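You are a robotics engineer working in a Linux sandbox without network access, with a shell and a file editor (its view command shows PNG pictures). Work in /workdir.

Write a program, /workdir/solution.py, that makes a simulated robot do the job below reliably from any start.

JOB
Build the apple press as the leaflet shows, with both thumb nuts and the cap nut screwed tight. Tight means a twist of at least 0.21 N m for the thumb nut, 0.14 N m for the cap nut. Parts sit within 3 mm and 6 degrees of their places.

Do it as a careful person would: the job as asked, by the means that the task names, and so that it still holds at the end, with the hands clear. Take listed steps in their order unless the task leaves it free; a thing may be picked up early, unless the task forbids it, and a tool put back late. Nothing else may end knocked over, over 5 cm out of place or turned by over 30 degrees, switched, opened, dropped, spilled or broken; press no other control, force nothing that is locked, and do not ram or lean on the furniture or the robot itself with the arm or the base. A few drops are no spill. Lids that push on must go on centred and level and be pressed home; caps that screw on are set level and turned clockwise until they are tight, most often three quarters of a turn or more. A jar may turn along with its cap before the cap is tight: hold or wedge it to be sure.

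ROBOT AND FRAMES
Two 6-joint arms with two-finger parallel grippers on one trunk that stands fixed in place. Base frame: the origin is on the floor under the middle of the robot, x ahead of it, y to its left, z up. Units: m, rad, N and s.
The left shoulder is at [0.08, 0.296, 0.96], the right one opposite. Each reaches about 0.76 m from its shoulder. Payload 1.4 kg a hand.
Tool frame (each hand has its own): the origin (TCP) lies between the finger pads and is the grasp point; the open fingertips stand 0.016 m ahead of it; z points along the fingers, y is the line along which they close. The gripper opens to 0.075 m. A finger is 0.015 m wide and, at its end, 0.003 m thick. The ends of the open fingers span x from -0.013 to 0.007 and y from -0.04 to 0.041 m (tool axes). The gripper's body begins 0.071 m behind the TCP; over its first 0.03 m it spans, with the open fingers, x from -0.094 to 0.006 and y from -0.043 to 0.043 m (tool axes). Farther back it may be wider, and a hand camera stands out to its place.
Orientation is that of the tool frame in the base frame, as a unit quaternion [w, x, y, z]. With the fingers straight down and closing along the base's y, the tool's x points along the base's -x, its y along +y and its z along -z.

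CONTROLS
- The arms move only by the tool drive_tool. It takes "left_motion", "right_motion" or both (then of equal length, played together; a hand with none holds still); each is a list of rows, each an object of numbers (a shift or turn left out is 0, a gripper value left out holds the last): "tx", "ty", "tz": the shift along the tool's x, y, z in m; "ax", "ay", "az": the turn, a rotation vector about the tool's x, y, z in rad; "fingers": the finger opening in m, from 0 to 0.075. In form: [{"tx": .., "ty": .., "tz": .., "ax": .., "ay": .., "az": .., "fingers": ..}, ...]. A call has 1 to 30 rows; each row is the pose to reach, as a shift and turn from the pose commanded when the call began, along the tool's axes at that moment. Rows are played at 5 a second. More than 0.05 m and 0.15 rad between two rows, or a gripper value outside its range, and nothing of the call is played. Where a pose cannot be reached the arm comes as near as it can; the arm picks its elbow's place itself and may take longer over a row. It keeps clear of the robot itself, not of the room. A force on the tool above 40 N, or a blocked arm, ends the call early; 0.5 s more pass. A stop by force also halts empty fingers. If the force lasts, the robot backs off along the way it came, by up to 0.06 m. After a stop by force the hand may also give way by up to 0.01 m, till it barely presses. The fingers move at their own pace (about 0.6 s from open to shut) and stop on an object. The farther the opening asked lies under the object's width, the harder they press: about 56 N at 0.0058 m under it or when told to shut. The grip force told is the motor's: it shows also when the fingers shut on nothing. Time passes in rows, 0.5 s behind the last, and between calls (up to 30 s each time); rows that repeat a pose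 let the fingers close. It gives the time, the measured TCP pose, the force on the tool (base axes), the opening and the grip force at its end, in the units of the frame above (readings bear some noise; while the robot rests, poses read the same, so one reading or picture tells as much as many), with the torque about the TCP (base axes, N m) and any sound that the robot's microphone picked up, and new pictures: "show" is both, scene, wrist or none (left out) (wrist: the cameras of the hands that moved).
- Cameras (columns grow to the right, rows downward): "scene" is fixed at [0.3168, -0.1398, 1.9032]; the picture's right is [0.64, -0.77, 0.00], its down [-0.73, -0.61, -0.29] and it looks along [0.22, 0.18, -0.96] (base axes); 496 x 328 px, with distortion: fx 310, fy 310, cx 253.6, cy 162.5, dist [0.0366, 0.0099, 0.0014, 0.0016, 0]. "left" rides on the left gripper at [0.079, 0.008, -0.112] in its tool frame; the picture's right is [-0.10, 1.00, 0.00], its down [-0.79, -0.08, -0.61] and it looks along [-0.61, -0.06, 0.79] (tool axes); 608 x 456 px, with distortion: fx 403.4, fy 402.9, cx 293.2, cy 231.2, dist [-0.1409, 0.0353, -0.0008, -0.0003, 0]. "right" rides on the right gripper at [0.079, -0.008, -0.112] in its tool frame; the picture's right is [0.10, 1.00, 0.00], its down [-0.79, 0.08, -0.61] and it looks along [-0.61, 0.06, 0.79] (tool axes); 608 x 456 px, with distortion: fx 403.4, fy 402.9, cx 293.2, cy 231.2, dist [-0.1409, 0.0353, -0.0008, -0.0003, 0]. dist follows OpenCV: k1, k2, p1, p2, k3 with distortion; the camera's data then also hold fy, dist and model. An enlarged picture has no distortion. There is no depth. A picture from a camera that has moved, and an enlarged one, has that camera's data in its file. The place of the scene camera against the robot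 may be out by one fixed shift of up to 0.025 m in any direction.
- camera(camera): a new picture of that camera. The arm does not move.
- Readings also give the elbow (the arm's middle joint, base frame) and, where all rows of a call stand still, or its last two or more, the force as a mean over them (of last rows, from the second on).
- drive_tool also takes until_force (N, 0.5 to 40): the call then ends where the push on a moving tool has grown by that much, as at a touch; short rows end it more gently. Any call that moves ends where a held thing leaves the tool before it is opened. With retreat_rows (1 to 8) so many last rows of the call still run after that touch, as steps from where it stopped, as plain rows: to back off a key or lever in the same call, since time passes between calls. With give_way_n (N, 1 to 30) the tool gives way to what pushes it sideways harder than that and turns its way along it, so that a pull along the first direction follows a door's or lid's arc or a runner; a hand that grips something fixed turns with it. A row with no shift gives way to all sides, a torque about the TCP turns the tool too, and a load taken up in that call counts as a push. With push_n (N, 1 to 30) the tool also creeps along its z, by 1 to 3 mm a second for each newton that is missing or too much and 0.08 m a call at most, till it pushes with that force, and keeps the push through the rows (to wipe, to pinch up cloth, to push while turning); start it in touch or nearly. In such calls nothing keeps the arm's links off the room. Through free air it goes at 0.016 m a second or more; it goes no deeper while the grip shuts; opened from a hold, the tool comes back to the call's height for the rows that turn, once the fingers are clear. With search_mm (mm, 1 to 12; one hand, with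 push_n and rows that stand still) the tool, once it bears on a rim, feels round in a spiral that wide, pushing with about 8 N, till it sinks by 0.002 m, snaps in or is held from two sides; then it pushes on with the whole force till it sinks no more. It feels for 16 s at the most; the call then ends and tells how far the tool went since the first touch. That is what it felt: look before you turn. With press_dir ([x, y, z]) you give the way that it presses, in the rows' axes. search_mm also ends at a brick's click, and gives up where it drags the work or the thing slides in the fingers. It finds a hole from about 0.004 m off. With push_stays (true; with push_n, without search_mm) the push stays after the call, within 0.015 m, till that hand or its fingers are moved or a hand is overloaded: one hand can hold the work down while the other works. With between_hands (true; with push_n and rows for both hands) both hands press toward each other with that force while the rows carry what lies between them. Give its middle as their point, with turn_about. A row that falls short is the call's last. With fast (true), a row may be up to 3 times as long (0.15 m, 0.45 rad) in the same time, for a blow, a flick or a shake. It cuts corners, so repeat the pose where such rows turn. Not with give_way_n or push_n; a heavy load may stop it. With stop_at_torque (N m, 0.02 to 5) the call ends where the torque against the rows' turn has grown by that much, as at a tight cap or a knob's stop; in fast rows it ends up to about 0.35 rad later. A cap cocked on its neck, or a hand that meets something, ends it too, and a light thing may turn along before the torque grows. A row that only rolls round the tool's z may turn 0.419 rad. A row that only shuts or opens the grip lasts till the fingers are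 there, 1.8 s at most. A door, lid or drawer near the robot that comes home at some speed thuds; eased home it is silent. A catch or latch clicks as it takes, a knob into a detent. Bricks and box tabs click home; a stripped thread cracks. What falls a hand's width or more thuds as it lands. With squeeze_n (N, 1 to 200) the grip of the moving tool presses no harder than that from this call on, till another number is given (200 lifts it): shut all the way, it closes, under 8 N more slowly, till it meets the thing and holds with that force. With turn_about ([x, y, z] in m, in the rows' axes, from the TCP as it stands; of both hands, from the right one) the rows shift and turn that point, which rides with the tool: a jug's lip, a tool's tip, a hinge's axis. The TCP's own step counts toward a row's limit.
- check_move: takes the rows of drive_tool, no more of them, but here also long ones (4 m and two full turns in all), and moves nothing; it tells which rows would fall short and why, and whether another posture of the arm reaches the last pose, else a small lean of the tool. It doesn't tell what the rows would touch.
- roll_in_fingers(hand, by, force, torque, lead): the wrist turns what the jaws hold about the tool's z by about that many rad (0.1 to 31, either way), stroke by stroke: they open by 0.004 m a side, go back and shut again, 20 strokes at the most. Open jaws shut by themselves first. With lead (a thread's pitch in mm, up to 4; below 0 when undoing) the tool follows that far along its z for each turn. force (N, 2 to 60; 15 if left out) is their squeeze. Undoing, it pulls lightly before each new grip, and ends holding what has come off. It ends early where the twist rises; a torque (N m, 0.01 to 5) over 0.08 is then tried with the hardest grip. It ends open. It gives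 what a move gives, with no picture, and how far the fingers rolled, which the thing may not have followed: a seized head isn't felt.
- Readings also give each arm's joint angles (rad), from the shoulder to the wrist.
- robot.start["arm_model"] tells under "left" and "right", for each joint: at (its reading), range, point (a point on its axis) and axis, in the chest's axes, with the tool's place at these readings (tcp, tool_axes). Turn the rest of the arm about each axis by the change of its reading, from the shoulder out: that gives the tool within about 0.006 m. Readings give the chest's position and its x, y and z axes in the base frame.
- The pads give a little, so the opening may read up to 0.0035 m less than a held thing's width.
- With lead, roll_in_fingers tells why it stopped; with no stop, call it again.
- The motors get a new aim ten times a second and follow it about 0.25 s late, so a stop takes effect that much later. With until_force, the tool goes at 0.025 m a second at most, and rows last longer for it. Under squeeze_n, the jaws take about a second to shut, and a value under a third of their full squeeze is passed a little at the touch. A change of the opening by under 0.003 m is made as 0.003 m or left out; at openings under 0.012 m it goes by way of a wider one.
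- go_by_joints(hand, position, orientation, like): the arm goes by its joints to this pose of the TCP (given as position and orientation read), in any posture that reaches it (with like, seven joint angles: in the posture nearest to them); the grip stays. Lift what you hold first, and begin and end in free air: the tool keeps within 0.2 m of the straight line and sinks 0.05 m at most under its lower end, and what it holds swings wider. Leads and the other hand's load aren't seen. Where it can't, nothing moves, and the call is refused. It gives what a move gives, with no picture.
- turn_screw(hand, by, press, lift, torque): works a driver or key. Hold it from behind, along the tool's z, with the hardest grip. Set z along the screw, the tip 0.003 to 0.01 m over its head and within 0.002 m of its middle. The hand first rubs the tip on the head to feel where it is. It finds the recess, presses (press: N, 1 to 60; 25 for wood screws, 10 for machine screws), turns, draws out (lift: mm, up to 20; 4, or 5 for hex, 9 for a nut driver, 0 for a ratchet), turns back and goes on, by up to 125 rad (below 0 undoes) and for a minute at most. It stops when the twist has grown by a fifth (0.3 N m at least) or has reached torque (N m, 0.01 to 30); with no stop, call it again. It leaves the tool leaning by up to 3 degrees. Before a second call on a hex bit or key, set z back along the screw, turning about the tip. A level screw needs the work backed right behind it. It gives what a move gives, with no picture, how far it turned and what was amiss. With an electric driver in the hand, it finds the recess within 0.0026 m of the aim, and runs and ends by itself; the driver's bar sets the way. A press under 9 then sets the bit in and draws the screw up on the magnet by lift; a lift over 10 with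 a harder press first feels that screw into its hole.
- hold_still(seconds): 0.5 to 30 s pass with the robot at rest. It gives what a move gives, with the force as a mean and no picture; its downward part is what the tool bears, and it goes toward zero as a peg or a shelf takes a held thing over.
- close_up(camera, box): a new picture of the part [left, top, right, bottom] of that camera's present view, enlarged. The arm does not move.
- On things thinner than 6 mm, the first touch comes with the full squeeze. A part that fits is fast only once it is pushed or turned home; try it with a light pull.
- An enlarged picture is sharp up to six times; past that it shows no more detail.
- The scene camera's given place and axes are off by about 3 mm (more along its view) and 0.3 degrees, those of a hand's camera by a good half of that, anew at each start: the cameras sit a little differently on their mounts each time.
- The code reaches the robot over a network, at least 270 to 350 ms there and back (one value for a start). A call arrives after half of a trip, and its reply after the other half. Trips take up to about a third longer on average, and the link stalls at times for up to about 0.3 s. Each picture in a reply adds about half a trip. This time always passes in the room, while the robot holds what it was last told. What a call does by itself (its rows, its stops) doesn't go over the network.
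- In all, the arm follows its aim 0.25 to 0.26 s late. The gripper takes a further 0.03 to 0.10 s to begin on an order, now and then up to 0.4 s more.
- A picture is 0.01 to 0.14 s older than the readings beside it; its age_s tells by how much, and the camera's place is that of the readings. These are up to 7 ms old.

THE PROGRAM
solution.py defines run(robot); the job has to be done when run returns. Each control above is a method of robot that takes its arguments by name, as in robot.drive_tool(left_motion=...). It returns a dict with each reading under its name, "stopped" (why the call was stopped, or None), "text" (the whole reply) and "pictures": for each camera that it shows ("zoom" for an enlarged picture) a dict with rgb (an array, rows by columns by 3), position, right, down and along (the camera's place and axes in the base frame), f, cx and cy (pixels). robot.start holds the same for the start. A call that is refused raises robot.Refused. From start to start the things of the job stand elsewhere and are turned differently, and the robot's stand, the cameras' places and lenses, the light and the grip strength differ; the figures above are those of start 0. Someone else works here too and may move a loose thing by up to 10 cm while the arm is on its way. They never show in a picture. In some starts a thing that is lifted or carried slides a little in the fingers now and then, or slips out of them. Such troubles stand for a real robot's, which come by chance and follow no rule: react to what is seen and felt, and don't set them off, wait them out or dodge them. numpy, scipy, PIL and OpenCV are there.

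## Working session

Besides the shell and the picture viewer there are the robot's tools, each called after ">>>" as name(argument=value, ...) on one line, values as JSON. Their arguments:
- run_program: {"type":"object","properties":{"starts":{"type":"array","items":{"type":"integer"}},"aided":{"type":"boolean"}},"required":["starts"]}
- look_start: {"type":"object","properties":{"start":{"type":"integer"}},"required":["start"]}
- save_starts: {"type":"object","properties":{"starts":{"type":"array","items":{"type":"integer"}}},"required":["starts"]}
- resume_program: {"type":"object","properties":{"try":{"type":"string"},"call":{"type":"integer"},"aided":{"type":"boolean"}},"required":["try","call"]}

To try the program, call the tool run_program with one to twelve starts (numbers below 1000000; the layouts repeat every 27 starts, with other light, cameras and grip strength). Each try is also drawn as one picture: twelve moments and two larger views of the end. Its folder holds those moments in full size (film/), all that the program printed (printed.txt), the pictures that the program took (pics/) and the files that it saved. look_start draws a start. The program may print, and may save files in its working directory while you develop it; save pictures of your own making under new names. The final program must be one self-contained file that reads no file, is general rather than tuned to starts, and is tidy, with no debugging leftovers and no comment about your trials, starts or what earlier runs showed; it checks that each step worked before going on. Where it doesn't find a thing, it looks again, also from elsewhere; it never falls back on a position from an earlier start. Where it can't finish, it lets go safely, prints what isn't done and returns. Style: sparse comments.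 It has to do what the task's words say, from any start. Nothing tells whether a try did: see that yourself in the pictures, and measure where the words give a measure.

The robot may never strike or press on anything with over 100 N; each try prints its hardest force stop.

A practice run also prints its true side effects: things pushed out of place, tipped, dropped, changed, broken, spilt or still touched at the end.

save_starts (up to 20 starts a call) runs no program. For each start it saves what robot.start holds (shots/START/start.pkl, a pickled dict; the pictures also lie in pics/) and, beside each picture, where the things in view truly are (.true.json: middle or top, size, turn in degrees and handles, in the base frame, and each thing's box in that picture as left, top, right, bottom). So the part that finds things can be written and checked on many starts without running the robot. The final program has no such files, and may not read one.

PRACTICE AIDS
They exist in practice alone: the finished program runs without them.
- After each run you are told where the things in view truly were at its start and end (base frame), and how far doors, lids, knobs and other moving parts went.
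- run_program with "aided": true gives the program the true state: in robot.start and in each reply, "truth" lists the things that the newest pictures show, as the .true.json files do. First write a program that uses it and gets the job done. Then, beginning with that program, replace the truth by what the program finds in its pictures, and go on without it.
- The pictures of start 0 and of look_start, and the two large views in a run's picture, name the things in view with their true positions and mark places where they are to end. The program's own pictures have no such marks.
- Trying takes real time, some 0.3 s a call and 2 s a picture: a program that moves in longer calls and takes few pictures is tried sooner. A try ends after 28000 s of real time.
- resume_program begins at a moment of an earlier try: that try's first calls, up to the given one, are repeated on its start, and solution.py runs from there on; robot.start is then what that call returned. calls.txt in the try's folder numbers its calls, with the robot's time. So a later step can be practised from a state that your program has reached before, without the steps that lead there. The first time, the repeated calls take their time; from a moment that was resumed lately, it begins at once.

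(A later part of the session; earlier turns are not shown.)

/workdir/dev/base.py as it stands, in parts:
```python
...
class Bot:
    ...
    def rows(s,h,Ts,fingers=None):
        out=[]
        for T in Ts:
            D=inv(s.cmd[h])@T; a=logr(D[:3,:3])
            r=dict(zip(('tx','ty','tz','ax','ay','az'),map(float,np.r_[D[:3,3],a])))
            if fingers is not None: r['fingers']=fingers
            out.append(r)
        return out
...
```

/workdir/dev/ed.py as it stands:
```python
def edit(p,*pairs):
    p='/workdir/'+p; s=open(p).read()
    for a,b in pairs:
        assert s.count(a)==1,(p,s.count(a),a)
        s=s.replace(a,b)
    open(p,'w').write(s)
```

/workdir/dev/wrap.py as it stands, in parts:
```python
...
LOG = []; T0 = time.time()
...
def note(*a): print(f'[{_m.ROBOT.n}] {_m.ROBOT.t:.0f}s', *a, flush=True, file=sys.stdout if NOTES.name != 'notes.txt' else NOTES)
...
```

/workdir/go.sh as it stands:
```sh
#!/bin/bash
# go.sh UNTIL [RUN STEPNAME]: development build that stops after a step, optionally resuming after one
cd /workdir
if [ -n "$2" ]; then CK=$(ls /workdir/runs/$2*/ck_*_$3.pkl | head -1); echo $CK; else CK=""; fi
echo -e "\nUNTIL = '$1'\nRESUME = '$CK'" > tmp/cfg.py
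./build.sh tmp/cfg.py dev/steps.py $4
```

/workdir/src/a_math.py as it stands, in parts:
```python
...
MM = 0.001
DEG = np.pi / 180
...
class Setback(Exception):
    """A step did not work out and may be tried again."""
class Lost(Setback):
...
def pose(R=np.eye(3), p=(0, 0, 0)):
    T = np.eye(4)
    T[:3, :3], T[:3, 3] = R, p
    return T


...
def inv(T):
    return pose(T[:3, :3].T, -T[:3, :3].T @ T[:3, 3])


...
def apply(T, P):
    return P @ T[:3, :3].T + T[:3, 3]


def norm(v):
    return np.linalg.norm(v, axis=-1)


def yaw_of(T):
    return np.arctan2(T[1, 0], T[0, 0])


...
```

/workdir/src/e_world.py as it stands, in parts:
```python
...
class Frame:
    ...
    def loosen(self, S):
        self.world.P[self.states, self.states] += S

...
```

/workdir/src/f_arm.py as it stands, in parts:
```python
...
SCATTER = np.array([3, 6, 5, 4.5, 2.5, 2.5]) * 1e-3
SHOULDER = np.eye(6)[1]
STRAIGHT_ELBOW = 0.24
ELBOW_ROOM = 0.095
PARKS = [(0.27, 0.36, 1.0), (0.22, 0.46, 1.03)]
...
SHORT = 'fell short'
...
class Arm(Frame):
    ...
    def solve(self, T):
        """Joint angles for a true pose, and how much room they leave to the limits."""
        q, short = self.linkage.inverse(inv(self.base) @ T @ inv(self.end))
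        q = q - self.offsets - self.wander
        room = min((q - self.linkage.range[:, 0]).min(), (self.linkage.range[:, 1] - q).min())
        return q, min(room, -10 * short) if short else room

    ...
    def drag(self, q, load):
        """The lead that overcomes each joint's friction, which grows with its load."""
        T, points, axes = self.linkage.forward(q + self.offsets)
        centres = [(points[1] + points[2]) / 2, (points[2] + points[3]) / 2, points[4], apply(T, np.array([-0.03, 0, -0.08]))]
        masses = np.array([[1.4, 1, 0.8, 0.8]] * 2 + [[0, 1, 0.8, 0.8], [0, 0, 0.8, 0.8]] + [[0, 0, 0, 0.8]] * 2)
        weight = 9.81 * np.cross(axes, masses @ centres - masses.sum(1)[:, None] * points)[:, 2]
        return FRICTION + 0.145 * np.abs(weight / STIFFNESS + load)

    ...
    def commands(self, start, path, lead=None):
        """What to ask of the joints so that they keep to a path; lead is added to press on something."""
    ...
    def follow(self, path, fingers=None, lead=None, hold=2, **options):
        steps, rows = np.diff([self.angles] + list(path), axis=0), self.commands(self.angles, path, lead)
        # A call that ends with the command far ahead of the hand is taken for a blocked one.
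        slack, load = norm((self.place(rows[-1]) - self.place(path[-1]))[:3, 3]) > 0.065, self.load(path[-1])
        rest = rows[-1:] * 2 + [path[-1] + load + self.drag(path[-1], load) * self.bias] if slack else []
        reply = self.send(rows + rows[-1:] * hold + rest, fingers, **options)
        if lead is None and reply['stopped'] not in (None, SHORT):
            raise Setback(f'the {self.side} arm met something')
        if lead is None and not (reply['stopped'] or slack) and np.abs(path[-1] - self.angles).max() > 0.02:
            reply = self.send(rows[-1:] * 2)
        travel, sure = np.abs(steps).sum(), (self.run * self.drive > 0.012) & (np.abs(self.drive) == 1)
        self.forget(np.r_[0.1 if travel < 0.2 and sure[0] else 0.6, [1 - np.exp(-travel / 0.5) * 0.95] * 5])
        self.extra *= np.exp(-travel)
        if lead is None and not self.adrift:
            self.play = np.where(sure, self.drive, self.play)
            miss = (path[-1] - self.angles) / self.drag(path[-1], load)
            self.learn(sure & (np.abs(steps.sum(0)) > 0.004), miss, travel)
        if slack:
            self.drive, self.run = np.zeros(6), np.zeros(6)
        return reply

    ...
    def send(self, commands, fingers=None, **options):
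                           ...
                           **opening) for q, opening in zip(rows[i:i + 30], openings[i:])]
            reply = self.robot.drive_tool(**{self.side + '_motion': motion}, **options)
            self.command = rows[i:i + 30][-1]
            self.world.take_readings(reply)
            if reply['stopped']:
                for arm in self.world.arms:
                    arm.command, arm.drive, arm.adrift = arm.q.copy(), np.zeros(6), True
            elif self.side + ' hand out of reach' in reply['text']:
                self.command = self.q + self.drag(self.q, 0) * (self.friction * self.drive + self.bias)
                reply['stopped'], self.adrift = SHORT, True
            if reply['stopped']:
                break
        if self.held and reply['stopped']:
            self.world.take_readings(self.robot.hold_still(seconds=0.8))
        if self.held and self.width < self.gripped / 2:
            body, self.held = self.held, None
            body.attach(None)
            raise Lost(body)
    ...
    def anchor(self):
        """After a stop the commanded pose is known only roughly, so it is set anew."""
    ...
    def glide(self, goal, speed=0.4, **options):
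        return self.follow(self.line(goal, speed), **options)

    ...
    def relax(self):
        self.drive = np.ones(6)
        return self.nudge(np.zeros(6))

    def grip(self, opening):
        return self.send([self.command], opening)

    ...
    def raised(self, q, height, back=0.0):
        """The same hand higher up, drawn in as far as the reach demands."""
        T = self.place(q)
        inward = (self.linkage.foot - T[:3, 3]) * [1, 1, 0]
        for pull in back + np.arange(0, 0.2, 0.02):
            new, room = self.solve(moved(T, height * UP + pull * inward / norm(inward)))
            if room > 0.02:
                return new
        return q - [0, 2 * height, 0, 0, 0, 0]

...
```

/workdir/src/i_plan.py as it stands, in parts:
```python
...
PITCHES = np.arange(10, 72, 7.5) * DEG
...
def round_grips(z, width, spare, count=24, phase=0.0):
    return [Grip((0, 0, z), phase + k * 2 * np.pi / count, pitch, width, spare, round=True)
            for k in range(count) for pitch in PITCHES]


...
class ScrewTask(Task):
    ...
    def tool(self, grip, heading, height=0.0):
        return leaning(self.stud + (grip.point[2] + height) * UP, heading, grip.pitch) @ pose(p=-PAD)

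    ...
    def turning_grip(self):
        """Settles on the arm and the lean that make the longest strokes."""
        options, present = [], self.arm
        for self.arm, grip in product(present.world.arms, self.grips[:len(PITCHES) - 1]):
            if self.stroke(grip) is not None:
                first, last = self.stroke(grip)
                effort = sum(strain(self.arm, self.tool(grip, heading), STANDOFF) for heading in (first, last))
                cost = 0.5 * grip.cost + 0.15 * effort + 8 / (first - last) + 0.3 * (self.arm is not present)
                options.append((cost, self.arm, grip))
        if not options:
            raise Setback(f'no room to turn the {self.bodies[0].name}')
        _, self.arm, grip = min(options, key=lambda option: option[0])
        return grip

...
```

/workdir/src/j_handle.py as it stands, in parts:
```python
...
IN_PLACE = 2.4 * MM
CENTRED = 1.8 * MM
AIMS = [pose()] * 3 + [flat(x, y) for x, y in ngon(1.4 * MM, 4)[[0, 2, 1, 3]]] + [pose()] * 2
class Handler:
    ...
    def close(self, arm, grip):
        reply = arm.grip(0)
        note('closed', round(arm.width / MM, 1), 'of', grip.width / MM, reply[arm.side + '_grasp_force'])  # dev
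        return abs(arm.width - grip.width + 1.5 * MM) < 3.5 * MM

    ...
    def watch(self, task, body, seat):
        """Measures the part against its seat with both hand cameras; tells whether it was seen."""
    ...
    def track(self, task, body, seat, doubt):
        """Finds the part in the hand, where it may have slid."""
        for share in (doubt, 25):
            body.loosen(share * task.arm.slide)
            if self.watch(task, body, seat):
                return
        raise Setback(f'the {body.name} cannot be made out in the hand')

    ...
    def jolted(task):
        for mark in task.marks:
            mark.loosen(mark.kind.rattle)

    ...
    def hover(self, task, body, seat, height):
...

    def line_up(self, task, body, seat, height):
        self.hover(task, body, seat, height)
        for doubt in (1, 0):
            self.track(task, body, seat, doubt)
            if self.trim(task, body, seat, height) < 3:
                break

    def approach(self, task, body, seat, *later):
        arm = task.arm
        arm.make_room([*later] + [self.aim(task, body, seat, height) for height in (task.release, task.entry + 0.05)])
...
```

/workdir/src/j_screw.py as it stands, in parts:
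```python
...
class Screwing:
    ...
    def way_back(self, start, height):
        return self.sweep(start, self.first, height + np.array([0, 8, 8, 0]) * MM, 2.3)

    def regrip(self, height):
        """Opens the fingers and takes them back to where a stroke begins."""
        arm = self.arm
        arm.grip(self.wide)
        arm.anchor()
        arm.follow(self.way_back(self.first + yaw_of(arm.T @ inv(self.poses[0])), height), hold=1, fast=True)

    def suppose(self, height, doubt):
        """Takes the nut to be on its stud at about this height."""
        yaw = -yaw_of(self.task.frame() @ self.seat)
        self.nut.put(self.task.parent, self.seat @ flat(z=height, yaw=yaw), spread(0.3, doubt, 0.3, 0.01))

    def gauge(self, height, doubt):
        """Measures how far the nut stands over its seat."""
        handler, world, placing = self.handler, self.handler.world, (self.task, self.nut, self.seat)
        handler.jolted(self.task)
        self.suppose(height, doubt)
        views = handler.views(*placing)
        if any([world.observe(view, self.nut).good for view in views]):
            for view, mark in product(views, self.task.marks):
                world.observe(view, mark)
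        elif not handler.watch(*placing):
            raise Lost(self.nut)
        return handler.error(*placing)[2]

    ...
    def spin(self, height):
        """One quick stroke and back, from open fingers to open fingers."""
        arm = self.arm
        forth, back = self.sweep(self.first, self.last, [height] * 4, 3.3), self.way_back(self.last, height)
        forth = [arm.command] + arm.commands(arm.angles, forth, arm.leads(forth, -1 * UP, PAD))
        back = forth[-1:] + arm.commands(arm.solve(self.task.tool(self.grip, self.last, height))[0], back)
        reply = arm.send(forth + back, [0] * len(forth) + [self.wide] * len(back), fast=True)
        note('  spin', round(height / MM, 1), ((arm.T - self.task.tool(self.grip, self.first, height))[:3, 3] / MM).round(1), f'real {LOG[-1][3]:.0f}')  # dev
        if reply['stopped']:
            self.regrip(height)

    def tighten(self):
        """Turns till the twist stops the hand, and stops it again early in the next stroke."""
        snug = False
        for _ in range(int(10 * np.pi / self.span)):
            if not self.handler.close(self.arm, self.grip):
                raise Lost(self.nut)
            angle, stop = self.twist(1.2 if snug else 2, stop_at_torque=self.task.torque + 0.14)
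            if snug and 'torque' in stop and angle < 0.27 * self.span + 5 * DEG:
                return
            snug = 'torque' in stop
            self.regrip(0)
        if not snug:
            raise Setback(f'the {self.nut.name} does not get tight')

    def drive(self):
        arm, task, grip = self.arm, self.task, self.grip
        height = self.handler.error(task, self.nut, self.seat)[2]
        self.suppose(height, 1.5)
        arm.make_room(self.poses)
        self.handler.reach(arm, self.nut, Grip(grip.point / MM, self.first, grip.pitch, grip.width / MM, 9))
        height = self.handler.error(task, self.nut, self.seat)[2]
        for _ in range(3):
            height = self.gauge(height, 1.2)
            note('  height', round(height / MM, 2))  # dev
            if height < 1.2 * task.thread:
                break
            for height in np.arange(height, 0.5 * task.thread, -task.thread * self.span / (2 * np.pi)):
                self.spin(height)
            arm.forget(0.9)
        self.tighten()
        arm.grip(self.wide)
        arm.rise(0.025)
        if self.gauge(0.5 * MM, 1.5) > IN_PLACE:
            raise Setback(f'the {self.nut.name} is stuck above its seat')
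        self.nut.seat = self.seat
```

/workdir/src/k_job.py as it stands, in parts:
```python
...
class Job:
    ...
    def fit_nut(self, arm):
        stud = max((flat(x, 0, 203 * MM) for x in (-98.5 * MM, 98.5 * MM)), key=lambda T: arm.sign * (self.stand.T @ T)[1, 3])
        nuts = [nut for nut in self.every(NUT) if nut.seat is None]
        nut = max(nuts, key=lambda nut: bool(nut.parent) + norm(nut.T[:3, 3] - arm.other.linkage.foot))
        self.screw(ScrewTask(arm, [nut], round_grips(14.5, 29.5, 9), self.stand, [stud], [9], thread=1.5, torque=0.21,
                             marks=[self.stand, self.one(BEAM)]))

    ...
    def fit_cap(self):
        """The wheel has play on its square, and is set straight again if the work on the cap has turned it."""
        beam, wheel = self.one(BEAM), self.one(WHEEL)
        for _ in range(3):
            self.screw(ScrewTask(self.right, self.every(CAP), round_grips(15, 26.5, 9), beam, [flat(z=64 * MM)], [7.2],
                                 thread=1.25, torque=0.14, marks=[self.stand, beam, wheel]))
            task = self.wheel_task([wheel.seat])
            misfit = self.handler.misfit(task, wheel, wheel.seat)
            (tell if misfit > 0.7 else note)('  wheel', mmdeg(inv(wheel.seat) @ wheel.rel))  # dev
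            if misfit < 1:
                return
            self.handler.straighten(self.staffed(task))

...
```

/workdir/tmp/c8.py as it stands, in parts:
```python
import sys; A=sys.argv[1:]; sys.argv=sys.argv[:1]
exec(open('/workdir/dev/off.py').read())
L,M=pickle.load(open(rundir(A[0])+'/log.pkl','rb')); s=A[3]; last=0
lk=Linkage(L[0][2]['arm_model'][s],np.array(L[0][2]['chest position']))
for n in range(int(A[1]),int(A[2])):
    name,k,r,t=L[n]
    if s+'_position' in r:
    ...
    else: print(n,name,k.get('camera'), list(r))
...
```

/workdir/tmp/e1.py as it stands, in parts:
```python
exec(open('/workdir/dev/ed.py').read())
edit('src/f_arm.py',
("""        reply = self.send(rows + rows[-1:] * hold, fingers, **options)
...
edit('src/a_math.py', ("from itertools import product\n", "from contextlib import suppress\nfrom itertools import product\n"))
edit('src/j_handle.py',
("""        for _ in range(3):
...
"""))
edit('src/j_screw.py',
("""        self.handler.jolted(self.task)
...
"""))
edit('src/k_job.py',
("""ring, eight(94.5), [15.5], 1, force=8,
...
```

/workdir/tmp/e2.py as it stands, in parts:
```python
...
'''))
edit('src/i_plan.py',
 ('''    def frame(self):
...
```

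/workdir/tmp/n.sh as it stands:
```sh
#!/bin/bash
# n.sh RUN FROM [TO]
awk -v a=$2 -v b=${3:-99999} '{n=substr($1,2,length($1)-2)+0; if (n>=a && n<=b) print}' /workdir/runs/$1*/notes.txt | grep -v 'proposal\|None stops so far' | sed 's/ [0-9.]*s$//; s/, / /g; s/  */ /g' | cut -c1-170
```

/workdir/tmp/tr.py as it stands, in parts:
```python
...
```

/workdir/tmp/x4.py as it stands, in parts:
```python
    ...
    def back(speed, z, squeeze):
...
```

```bash
cd /workdir; grep -B1 "  spin" runs/038*/notes.txt | grep "drive_tool" | cut -c1-120; grep -A6 "screw right thumb" runs/038_start4[68]*/notes.txt | grep -v "see " | cut -c1-150 | head; grep "  spin" runs/038_start4[68]*/notes.txt | awk 'NR<8 || (NR>42 && NR<52)' | cut -c1-150
```

```text
runs/038_start41/notes.txt-[575] 1354s   drive_tool: stopped in row 5 (right hand): the held thing left the tool; the co
runs/038_start41/notes.txt-[586] 1404s   drive_tool: None heard: thud
runs/038_start42/notes.txt-[433] 1016s   drive_tool: stopped in row 6 (right hand): the held thing left the tool; the co
runs/038_start42/notes.txt-[437] 1024s   drive_tool: stopped in row 7 (right hand): the held thing left the tool; the co
runs/038_start42/notes.txt-[442] 1034s   drive_tool: stopped in row 9 (right hand): the held thing left the tool; the co
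runs/038_start46/notes.txt:[450] 950s screw right thumb nut pitch 32 76.18814730494462 -33.811852695055386
runs/038_start46/notes.txt-[452] 958s SETBACK the thumb nut is not where it was reach
runs/038_start46/notes.txt-[457] 970s   recognise thumb nut q=0.04 s=0.7 share=1.00
runs/038_start46/notes.txt-[457] 970s   proposal thumb nut 0.49 [ 0.562 -0.433]
runs/038_start46/notes.txt-[457] 970s   proposal thumb nut 0.18 [ 0.547 -0.427]
--
runs/038_start46/notes.txt:[458] 970s screw right thumb nut pitch 32 76.20444216759407 -33.79555783240594
runs/038_start46/notes.txt-[461] 982s reach miss [-1.   0.3  1.5] [0.0, 0.3, -0.1]
runs/038_start46/notes.txt-[462] 983s closed 29.0 of 29.5 58.9
runs/038_start46/notes.txt-[464] 991s   stand by -0.7 [np.float64(1.01), np.float64(0.86), -inf, -inf]
runs/038_start46/notes.txt:[493] 1054s   spin 7.8 [ 2.4 -0.3  0.5] real 11
runs/038_start46/notes.txt:[494] 1060s   spin 7.2 [ 4.6 -0.3  0.9] real 11
runs/038_start46/notes.txt:[495] 1065s   spin 6.7 [ 4.7 -0.5  0.4] real 11
runs/038_start46/notes.txt:[496] 1071s   spin 6.1 [ 5.5 -0.4  1.9] real 11
runs/038_start46/notes.txt:[497] 1077s   spin 5.6 [ 4.5 -0.6  0.4] real 10
runs/038_start46/notes.txt:[498] 1083s   spin 5.0 [15.6  4.4 13.1] real 11
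runs/038_start46/notes.txt:[499] 1089s   spin 4.5 [ 5.1 -0.5  0.5] real 10
runs/038_start48/notes.txt:[415] 970s   spin 7.9 [14.3  3.7 13.1] real 11
runs/038_start48/notes.txt:[416] 976s   spin 7.3 [ 5.4 -1.5  1.4] real 14
runs/038_start48/notes.txt:[417] 982s   spin 6.8 [ 4.9 -1.9 -0.6] real 11
runs/038_start48/notes.txt:[418] 988s   spin 6.3 [ 4.  -2.1 -1.3] real 10
runs/038_start48/notes.txt:[419] 994s   spin 5.7 [ 5.4 -1.8  0.2] real 9
runs/038_start48/notes.txt:[420] 1000s   spin 5.2 [15.5  2.8 13.1] real 9
runs/038_start48/notes.txt:[421] 1005s   spin 4.6 [15.5  3.1 13.5] real 8
runs/038_start48/notes.txt:[422] 1012s   spin 4.1 [10.4  1.8 11.8] real 10
runs/038_start48/notes.txt:[423] 1018s   spin 3.6 [ 6.  -2.   0.7] real 9
```

```bash
cd /workdir; tmp/n.sh 038_start42 405 462 | grep -v "see \|go_by" | cut -c1-140; cd tmp/w1;  python ../c8.py 038_start42 428 444 right | cut -c1-170; cd /workdir;  python tmp/tr.py 038_start42 405 462 "b nut"
```

```text
[405] 903s reach miss [-1.2 0.8 4.2] [0.1 -0.4 -0.4]
[406] 905s reach miss [-0.8 1.1 -3.1] [0.1 -0.4 -0.4]
[409] 907s height 7.27
[410] 914s spin 7.3 [6.4 0.3 4.3] real 13
[411] 920s spin 6.7 [ 2. -0.8 0.2] real 12
[412] 926s spin 6.2 [7.1 0.2 4.1] real 14
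[413] 932s spin 5.6 [7.9 0.4 6. ] real 11
[414] 938s spin 5.1 [6.4 0.1 3.8] real 11
[415] 944s spin 4.6 [ 2.4 -0.8 0.7] real 12
[416] 950s spin 4.0 [ 4.3 -0.4 0.8] real 13
[417] 956s spin 3.5 [7.7 0.5 3.2] real 13
[418] 962s spin 2.9 [7. 0.2 4.1] real 12
[419] 967s spin 2.4 [7.7 0.4 5.2] real 11
[420] 973s spin 1.8 [ 5.5 -0.5 1.9] real 10
[421] 979s spin 1.3 [ 4. -1.2 2. ] real 9
[422] 985s spin 0.8 [ 6.2 -0.3 1.3] real 11
[426] 985s error [-0.0 0.0 1.9 0.3 -0.2 85.8] sd [0.299 0.299 0.777 0.266 0.222 0.01 ]
[426] 985s height 1.91
[427] 994s spin 1.9 [3. 0.9 2.7] real 13
[428] 1000s spin 1.4 [8.3 2.3 9.5] real 13
[429] 1006s spin 0.8 [ 8.1 2.9 10.7] real 12
[431] 1006s height 2.63
[432] 1014s spin 2.6 [8.7 0.8 7.1] real 13
[433] 1016s drive_tool: stopped in row 6 (right hand): the held thing left the tool; the commanded pose is now the measured one stopped in r
[433] 1016s spin 2.1 [-6.3 2.2 10.2] real 5
[437] 1024s drive_tool: stopped in row 7 (right hand): the held thing left the tool; the commanded pose is now the measured one stopped in r
[437] 1024s spin 1.5 [-11.3 21. -6.6] real 8
[442] 1034s drive_tool: stopped in row 9 (right hand): the held thing left the tool; the commanded pose is now the measured one stopped in r
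[442] 1034s spin 1.0 [ 0.3 21.7 -4.2] real 6
[446] 1040s closed 28.5 of 29.5 50.1
[447] 1042s drive_tool: stopped in row 4 (right hand): the torque grew by the amount asked; the commanded pose is now the measured one stopp
[447] 1042s twist 130 4 stopped in row 4 (right hand): the torque grew by the amount asked; the commanded pose is now the measured one [-0.1
[451] 1047s closed 28.8 of 29.5 49.9
[452] 1049s drive_tool: stopped in row 4 (right hand): the torque grew by the amount asked; the commanded pose is now the measured one stopp
[452] 1049s twist 130 4 stopped in row 4 (right hand): the torque grew by the amount asked; the commanded pose is now the measured one [-0.1
[457] 1053s STEP nut2
[457] 1053s screw left thumb nut pitch 32 29.972519568963374 -80.02748043103662
428 drive_ 22 1000.0 [ 530.4 -104.1  976.4] [ 0.211  0.714  0.     0.988  1.101  0.756 -1.194] [-12.0, -0.7, -2.5] 0.057 []
429 drive_ 22 5.8 [ 530.6 -104.7  977. ] [ 0.209  0.71   0.     0.995  1.094  0.75  -1.199] [-10.8, -0.7, -2.5] 0.0573 []
430 close_up left ['stopped', 'text', '3.84 times; it has an f, cx and cy of its own', 'truth', 'pictures']
431 close_up right ['stopped', 'text', '2.68 times; it has an f, cx and cy of its own', 'truth', 'pictures']
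432 drive_ 22 7.8 [ 532.9 -104.7  978.2] [ 0.211  0.719  0.     0.97   1.107  0.763 -1.196] [-12.0, 0.5, -3.0] 0.057 []
433 drive_ 22 2.4 [ 517.9 -101.1  982.8] [ 0.267  0.456  0.     1.398  0.668  0.96  -0.749] [-5.6, 0.8, -1.2] 0.0 ['stopped in row 6 (right hand): the held thing left']
434 drive_ 1 1.4 [ 505.3 -100.2  980.1] [ 0.264  0.461  0.     1.389  0.74   0.904 -0.834] [-8.6, -1.2, -2.6] 0.058 []
435 go_by_ 0 1.1 [ 513.7 -100.7  982.3] [ 0.265  0.459  0.     1.389  0.696  0.934 -0.778] [3.2, -0.1, 1.2] 0.058 []
436 drive_ 5 1.8 [ 528.7 -106.5  975.7] [ 0.208  0.733  0.     0.949  1.15   0.757 -1.225] [-11.7, -0.5, -3.6] 0.058 []
437 drive_ 22 3.2 [511.8 -83.5 960.5] [0.52  0.394 0.    1.576 0.429 1.876 0.326] [0.7, 1.8, 0.5] 0.0 ['stopped in row 7 (right hand): the held thing left']
438 drive_ 1 1.4 [507.4 -57.2 964. ] [0.545 0.394 0.    1.576 0.393 1.796 0.316] [-1.5, 4.9, -1.0] 0.057 []
439 go_by_ 0 1.0 [507.5 -56.9 964.2] [0.545 0.394 0.    1.576 0.393 1.799 0.326] [-0.3, 4.4, -0.1] 0.0573 []
440 drive_ 9 2.7 [ 524.6 -107.3  968.3] [ 0.204  0.742  0.     0.965  1.161  0.742 -1.229] [-13.0, -0.7, -4.1] 0.0575 []
441 drive_ 2 1.2 [ 523.6 -107.5  968.4] [ 0.204  0.742  0.     0.963  1.169  0.74  -1.239] [-12.7, -0.2, -4.7] 0.0575 []
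442 drive_ 22 3.7 [522.4 -84.  960.6] [0.593 0.668 0.    1.105 0.963 2.278 1.038] [0.3, 1.4, 0.4] 0.0 ['stopped in row 9 (right hand): the held thing left']
443 drive_ 1 1.4 [537.3 -61.5 966.9] [0.602 0.668 0.    1.105 0.855 2.241 1.042] [0.6, 1.9, -2.2] 0.0575 []
405 drive_ [(b nut 461 -154 748 -67 0) (b nut 515 -102 960 -168 0)]
410 drive_ [(b nut 461 -154 748 -67 0) (b nut 515 -102 959 72 0)]
411 drive_ [(b nut 461 -154 748 -67 0) (b nut 515 -102 959 -41 0)]
412 drive_ [(b nut 461 -154 748 -67 0) (b nut 515 -102 958 -153 0)]
413 drive_ [(b nut 461 -154 748 -67 0) (b nut 515 -102 958 99 0)]
414 drive_ [(b nut 461 -154 748 -67 0) (b nut 515 -102 957 -13 0)]
415 drive_ [(b nut 461 -154 748 -67 0) (b nut 515 -102 957 -125 0)]
416 drive_ [(b nut 461 -154 748 -67 0) (b nut 515 -102 956 130 0)]
417 drive_ [(b nut 461 -154 748 -67 0) (b nut 515 -102 956 18 0)]
418 drive_ [(b nut 461 -154 748 -67 0) (b nut 515 -102 955 -94 0)]
419 drive_ [(b nut 461 -154 748 -67 0) (b nut 515 -102 955 154 0)]
420 drive_ [(b nut 461 -154 748 -67 0) (b nut 515 -102 954 41 0)]
421 drive_ [(b nut 461 -154 748 -67 0) (b nut 515 -102 954 -69 0)]
422 drive_ [(b nut 461 -154 748 -67 0) (b nut 515 -102 953 178 0)]
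427 drive_ [(b nut 461 -154 748 -67 0) (b nut 515 -102 953 68 0)]
428 drive_ [(b nut 461 -154 748 -67 0) (b nut 515 -102 953 -50 0)]
429 drive_ [(b nut 461 -154 748 -67 0) (b nut 515 -102 952 -166 0)]
432 drive_ [(b nut 461 -154 748 -67 0) (b nut 515 -102 952 76 0)]
433 drive_ [(b nut 461 -154 748 -67 0) (b nut 515 -102 952 61 0)]
436 drive_ [(b nut 461 -154 748 -67 0) (b nut 515 -102 952 62 0)]
437 drive_ [(b nut 461 -154 748 -67 0) (b nut 515 -102 951 42 0)]
442 drive_ [(b nut 461 -154 748 -67 0) (b nut 515 -102 951 33 0)]
```

```bash
cd /workdir; python - <<'E'
exec(open('dev/ed.py').read())
edit('src/j_screw.py',
("""height + np.array([0, 8, 8, 0]) * MM, 2.3)""", """height + np.array([0, 8, 8, 0]) * MM, 2.2)"""),
("""    def regrip(self, height):
        \"\"\"Opens the fingers and takes them back to where a stroke begins.\"\"\"
        arm = self.arm
        arm.grip(self.wide)
        arm.anchor()
        arm.follow(self.way_back(self.first + yaw_of(arm.T @ inv(self.poses[0])), height), hold=1, fast=True)
""", """    def regrip(self):
        \"\"\"Opens the fingers and takes them back to where a stroke begins.\"\"\"
        arm = self.arm
        arm.grip(self.wide)
        arm.anchor()
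        arm.follow(self.way_back(self.first + yaw_of(arm.T @ inv(self.poses[0])), 0), hold=1, fast=True)
        if not self.ready(0):
            self.back_out()

    def ready(self, height):
        miss = (self.arm.T - self.task.tool(self.grip, self.first, height))[:3, 3]
        note('  ready', round(height / MM, 1), (miss / MM).round(1), self.arm.width)  # dev
        return norm(miss) < 0.012 and self.arm.width > self.wide - 0.008

    def back_out(self):
        \"\"\"Draws the fingers back the way they point, so that they hook under nothing.\"\"\"
        arm = self.arm
        arm.grip(max(arm.width + 0.008, 12.5 * MM))
        arm.anchor()
        arm.glide(arm.T @ pose(p=(0, 0, -0.04)))
        raise Setback(f'the fingers have lost the {self.nut.name}')
"""),
("""        handler.jolted(self.task)
        self.suppose(height, doubt)
""", """        self.arm.relax()
        handler.jolted(self.task)
        self.suppose(height, doubt)
"""),
("""[height] * 4, 3.3)""", """[height] * 4, 2.4)"""),
("""        back = forth[-1:] + arm.commands(arm.solve(self.task.tool(self.grip, self.last, height))[0], back)
        reply = arm.send(forth + back, [0] * len(forth) + [self.wide] * len(back), fast=True)
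        note('  spin', round(height / MM, 1), ((arm.T - self.task.tool(self.grip, self.first, height))[:3, 3] / MM).round(1), f'real {LOG[-1][3]:.0f}')  # dev
        if reply['stopped']:
            self.regrip(height)
""", """        back = forth[-1:] + arm.commands(arm.solve(self.task.tool(self.grip, self.last, height))[0], back)
        if not arm.send(forth, 0, fast=True)['stopped'] and not arm.send(back + back[-1:], self.wide, fast=True)['stopped']:
            if self.ready(height):
                return
        self.back_out()
"""),
("""            if not self.handler.close(self.arm, self.grip):
                raise Lost(self.nut)
""", """            if not self.handler.close(self.arm, self.grip):
                self.back_out()
"""),
("""            snug = 'torque' in stop
            self.regrip(0)
""", """            if self.arm.width < self.grip.width / 2:
                self.back_out()
            snug = 'torque' in stop
            self.regrip()
"""),
("""            if height < 1.2 * task.thread:
                break
            for height in np.arange(height, 0.5 * task.thread,""", """            if height < 1.5 * task.thread:
                break
            for height in np.arange(height, 0.7 * task.thread,"""),
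)
edit('src/k_job.py', ("round_grips(14.5, 29.5, 9)","round_grips(13, 29.5, 9)"),("round_grips(15, 26.5, 9)","round_grips(13.5, 26.5, 9)"))
edit('src/i_plan.py', ("self.grips[:len(PITCHES) - 1]):","self.grips[:len(PITCHES) - 1]):"),
("cost = 0.5 * grip.cost + 0.15 * effort","cost = 0.5 * grip.cost + (grip.pitch > 60 * DEG) + 0.15 * effort"))
edit('src/f_arm.py',
("""        rest = rows[-1:] * 2 + [path[-1] + load + self.drag(path[-1], load) * self.bias] if slack else []
        reply = self.send(rows + rows[-1:] * hold + rest, fingers, **options)
""", """        rest = path[-1] + load + self.drag(path[-1], load) * (self.bias + 0.5 * self.friction * PITCHING)
        reply = self.send(rows + rows[-1:] * hold + [rows[-1], rows[-1], rest] * int(slack), fingers, **options)
        if lead is None and reply['stopped'] == SHORT:
            self.command = self.q + load + self.drag(self.q, load) * (self.friction * self.drive + self.bias)
"""),
("""                self.command = self.q + self.drag(self.q, 0) * (self.friction * self.drive + self.bias)
                reply['stopped'], self.adrift""", """                reply['stopped'], self.adrift"""),
("""SHOULDER = np.eye(6)[1]
""", """SHOULDER = np.eye(6)[1]
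PITCHING = np.array([0, 1, 1, 1, 0, 0])
"""),
("""        for pull in back + np.arange(0, 0.2, 0.02):""", """        back = np.clip(norm((apply(T, self.mount[:3, 3]) - self.linkage.foot)[:2]) - 0.13, 0, back)
        for pull in back + np.arange(0, 0.2, 0.02):"""),
)
edit('src/j_handle.py', ("CENTRED = 1.8 * MM","CENTRED = 2 * MM"),
("""    def line_up(self, task, body, seat, height):
        self.hover(task, body, seat, height)
        for doubt in (1, 0):
            self.track(task, body, seat, doubt)
""", """    def line_up(self, task, body, seat, height):
        self.hover(task, body, seat, height)
        for doubt in (1, 0):
            if height in task.mouths:
                self.track(task, body, seat, doubt)
            else:
                body.loosen(doubt * task.arm.slide)
                self.watch(task, body, seat)
"""))
E
grep -n "line_up" src/*.py; grep -n "lead is None" src/f_arm.py
```

```text
src/j_handle.py:164:    def line_up(self, task, body, seat, height):
src/j_handle.py:198:            self.line_up(*placing, mouth)
src/j_handle.py:231:            self.line_up(*placing)
src/j_screw.py:79:            handler.line_up(*placing, task.entry)
181:            load = self.load(q) + (0 if lead is None else lead[k])
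191:        if lead is None and reply['stopped'] == SHORT:
193:        if lead is None and reply['stopped'] not in (None, SHORT):
195:        if lead is None and not (reply['stopped'] or slack) and np.abs(path[-1] - self.angles).max() > 0.02:
200:        if lead is None and not self.adrift:
```

```bash
cd /workdir; python - <<'E'
exec(open('dev/ed.py').read())
edit('src/f_arm.py',
("""        if lead is None and reply['stopped'] == SHORT:
            self.command = self.q + load + self.drag(self.q, load) * (self.friction * self.drive + self.bias)
        if lead is None and reply['stopped'] not in (None, SHORT):
            raise Setback(f'the {self.side} arm met something')
        if lead is None and not (reply['stopped'] or slack) and np.abs(path[-1] - self.angles).max() > 0.02:
            reply = self.send(rows[-1:] * 2)
""", """        if lead is None and not (reply['stopped'] or slack) and np.abs(path[-1] - self.angles).max() > 0.02:
            reply = self.send(rows[-1:] * 2)
        if lead is None and reply['stopped'] == SHORT:
            self.command = self.q + load + self.drag(self.q, load) * (self.friction * self.drive + self.bias)
        elif lead is None and reply['stopped']:
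            raise Setback(f'the {self.side} arm met something')
"""))
E
./go.sh clear; cd tmp/w1; cat ../dry3.py; python ../dry3.py 038_start41 wheel 1 2>&1 | tail -30 | cut -c1-150
```

```text
exec(open('/workdir/dev/off.py').read())
# dry run on an ideal robot from a checkpoint
class Ideal:
    class Refused(Exception): pass
    start = {}
    def reply(self):
        r = {'stopped': None, 'text': '', 'time_s': 0}
        for a in self.job.world.arms:
            T = moved(a.linkage.forward(self.q[a.side])[0], a.linkage.foot)
            r.update({a.side + '_position': T[:3, 3], a.side + '_orientation': to_quaternion(T[:3, :3]), a.side + '_grip_width': self.w[a.side], a.side + '_grasp_force': 0, a.side + '_contact_force': [0, 0, 0], a.side + '_mean force': [0, 0, 0], a.side + '_wrist_torque': [0, 0, 0]})
        return r
    def drive_tool(self, **kw):
        for a in self.job.world.arms:
            rows = kw.get(a.side + '_motion')
            if rows:
                T0 = a.linkage.forward(a.command)[0]
                for row in rows:
                    c = a.linkage.inverse(T0 @ exp(np.array([row[k] for k in ('tx', 'ty', 'tz', 'ax', 'ay', 'az')])))[0]
                    q = self.q[a.side]; d = a.drag(q, 0); c = c - d * a.bias - a.load(q); d = d * a.friction
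                    self.q[a.side] = np.clip(q, c - d, c + d)
                    if 'fingers' in row: self.w[a.side] = row['fingers'] or self.job.last_width
        return self.reply()
    def go_by_joints(self, **kw): return self.reply()
    def hold_still(self, **kw): return self.reply()
    def camera(self, **kw): return {'text': ''}
def dry(ck):
    rb = Ideal(); _m.ROBOT = Recorder(rb); job = rb.job = pickle.load(open(glob.glob(ck)[0], 'rb'))
    upgrade(job)
    rb.q = {a.side: a.q.copy() for a in job.world.arms}; rb.w = {a.side: a.width for a in job.world.arms}
    Screwing.tighten = lambda self: None
    osw = Handler.swing
    Handler.swing = lambda self, task, *a: min(osw(self, task, *a), task.entry if isinstance(task, ScrewTask) else 9)
    class M: good = True; quality = 0.9; count = 100; surprise = 0; share = 1
    class V:
        def __init__(s, c): s.camera = c
    Eyes.shoot = lambda self, c, *a, **k: V(c)
    World.observe = lambda self, *a, **k: M
    oc = Handler.close
    def close(self, arm, grip, *a, **k): job.last_width = grip.width - MM; return oc(self, arm, grip, *a, **k)
    Handler.close = close
    return job
if sys.argv[1:]:
    job = dry(f'/workdir/runs/{sys.argv[1]}*/ck_*_{sys.argv[2]}.pkl')
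    for name, step in job.steps()[job.progress:][:int(sys.argv[3])]:
        t = time.process_time(); note('STEP', name); step(); print('cpu', time.process_time() - t)
[39] 0s   ready 3.1 [-0.   0.  -0.1] 0.0545
[40] 0s   drive_tool: None 
[41] 0s   drive_tool: None 
[41] 0s   ready 2.8 [-0.   0.  -0.1] 0.0545
[42] 0s   drive_tool: None 
[43] 0s   drive_tool: None 
[43] 0s   ready 2.5 [-0.   0.  -0.1] 0.0545
[44] 0s   drive_tool: None 
[45] 0s   drive_tool: None 
[45] 0s   ready 2.1 [-0.   0.  -0.1] 0.0545
[46] 0s   drive_tool: None 
[47] 0s   drive_tool: None 
[47] 0s   ready 1.8 [-0.   0.  -0.1] 0.0545
[48] 0s   drive_tool: None 
[49] 0s   drive_tool: None 
[49] 0s   ready 1.5 [-0.   0.  -0.1] 0.0545
[50] 0s   drive_tool: None 
[51] 0s   drive_tool: None 
[51] 0s   ready 1.2 [-0.   0.  -0.1] 0.0545
[52] 0s   drive_tool: None 
[53] 0s   drive_tool: None 
[53] 0s   ready 0.9 [-0.   0.  -0.1] 0.0545
[54] 0s   drive_tool: None 
[54] 0s   height 0.89
[55] 0s   drive_tool: None 
[56] 0s   drive_tool: None 
[57] 0s   drive_tool: None 
[57] 0s   error [0.0, 0.0, 0.0, 0.0, 0.0, 0.0] sd [0.5 0.5 0.7 0.7 0.7 4. ]
[57] 0s   wheel [0.0, 0.0, 0.0, 0.0, 0.0, 0.0]
cpu 6.4635075639999995
```

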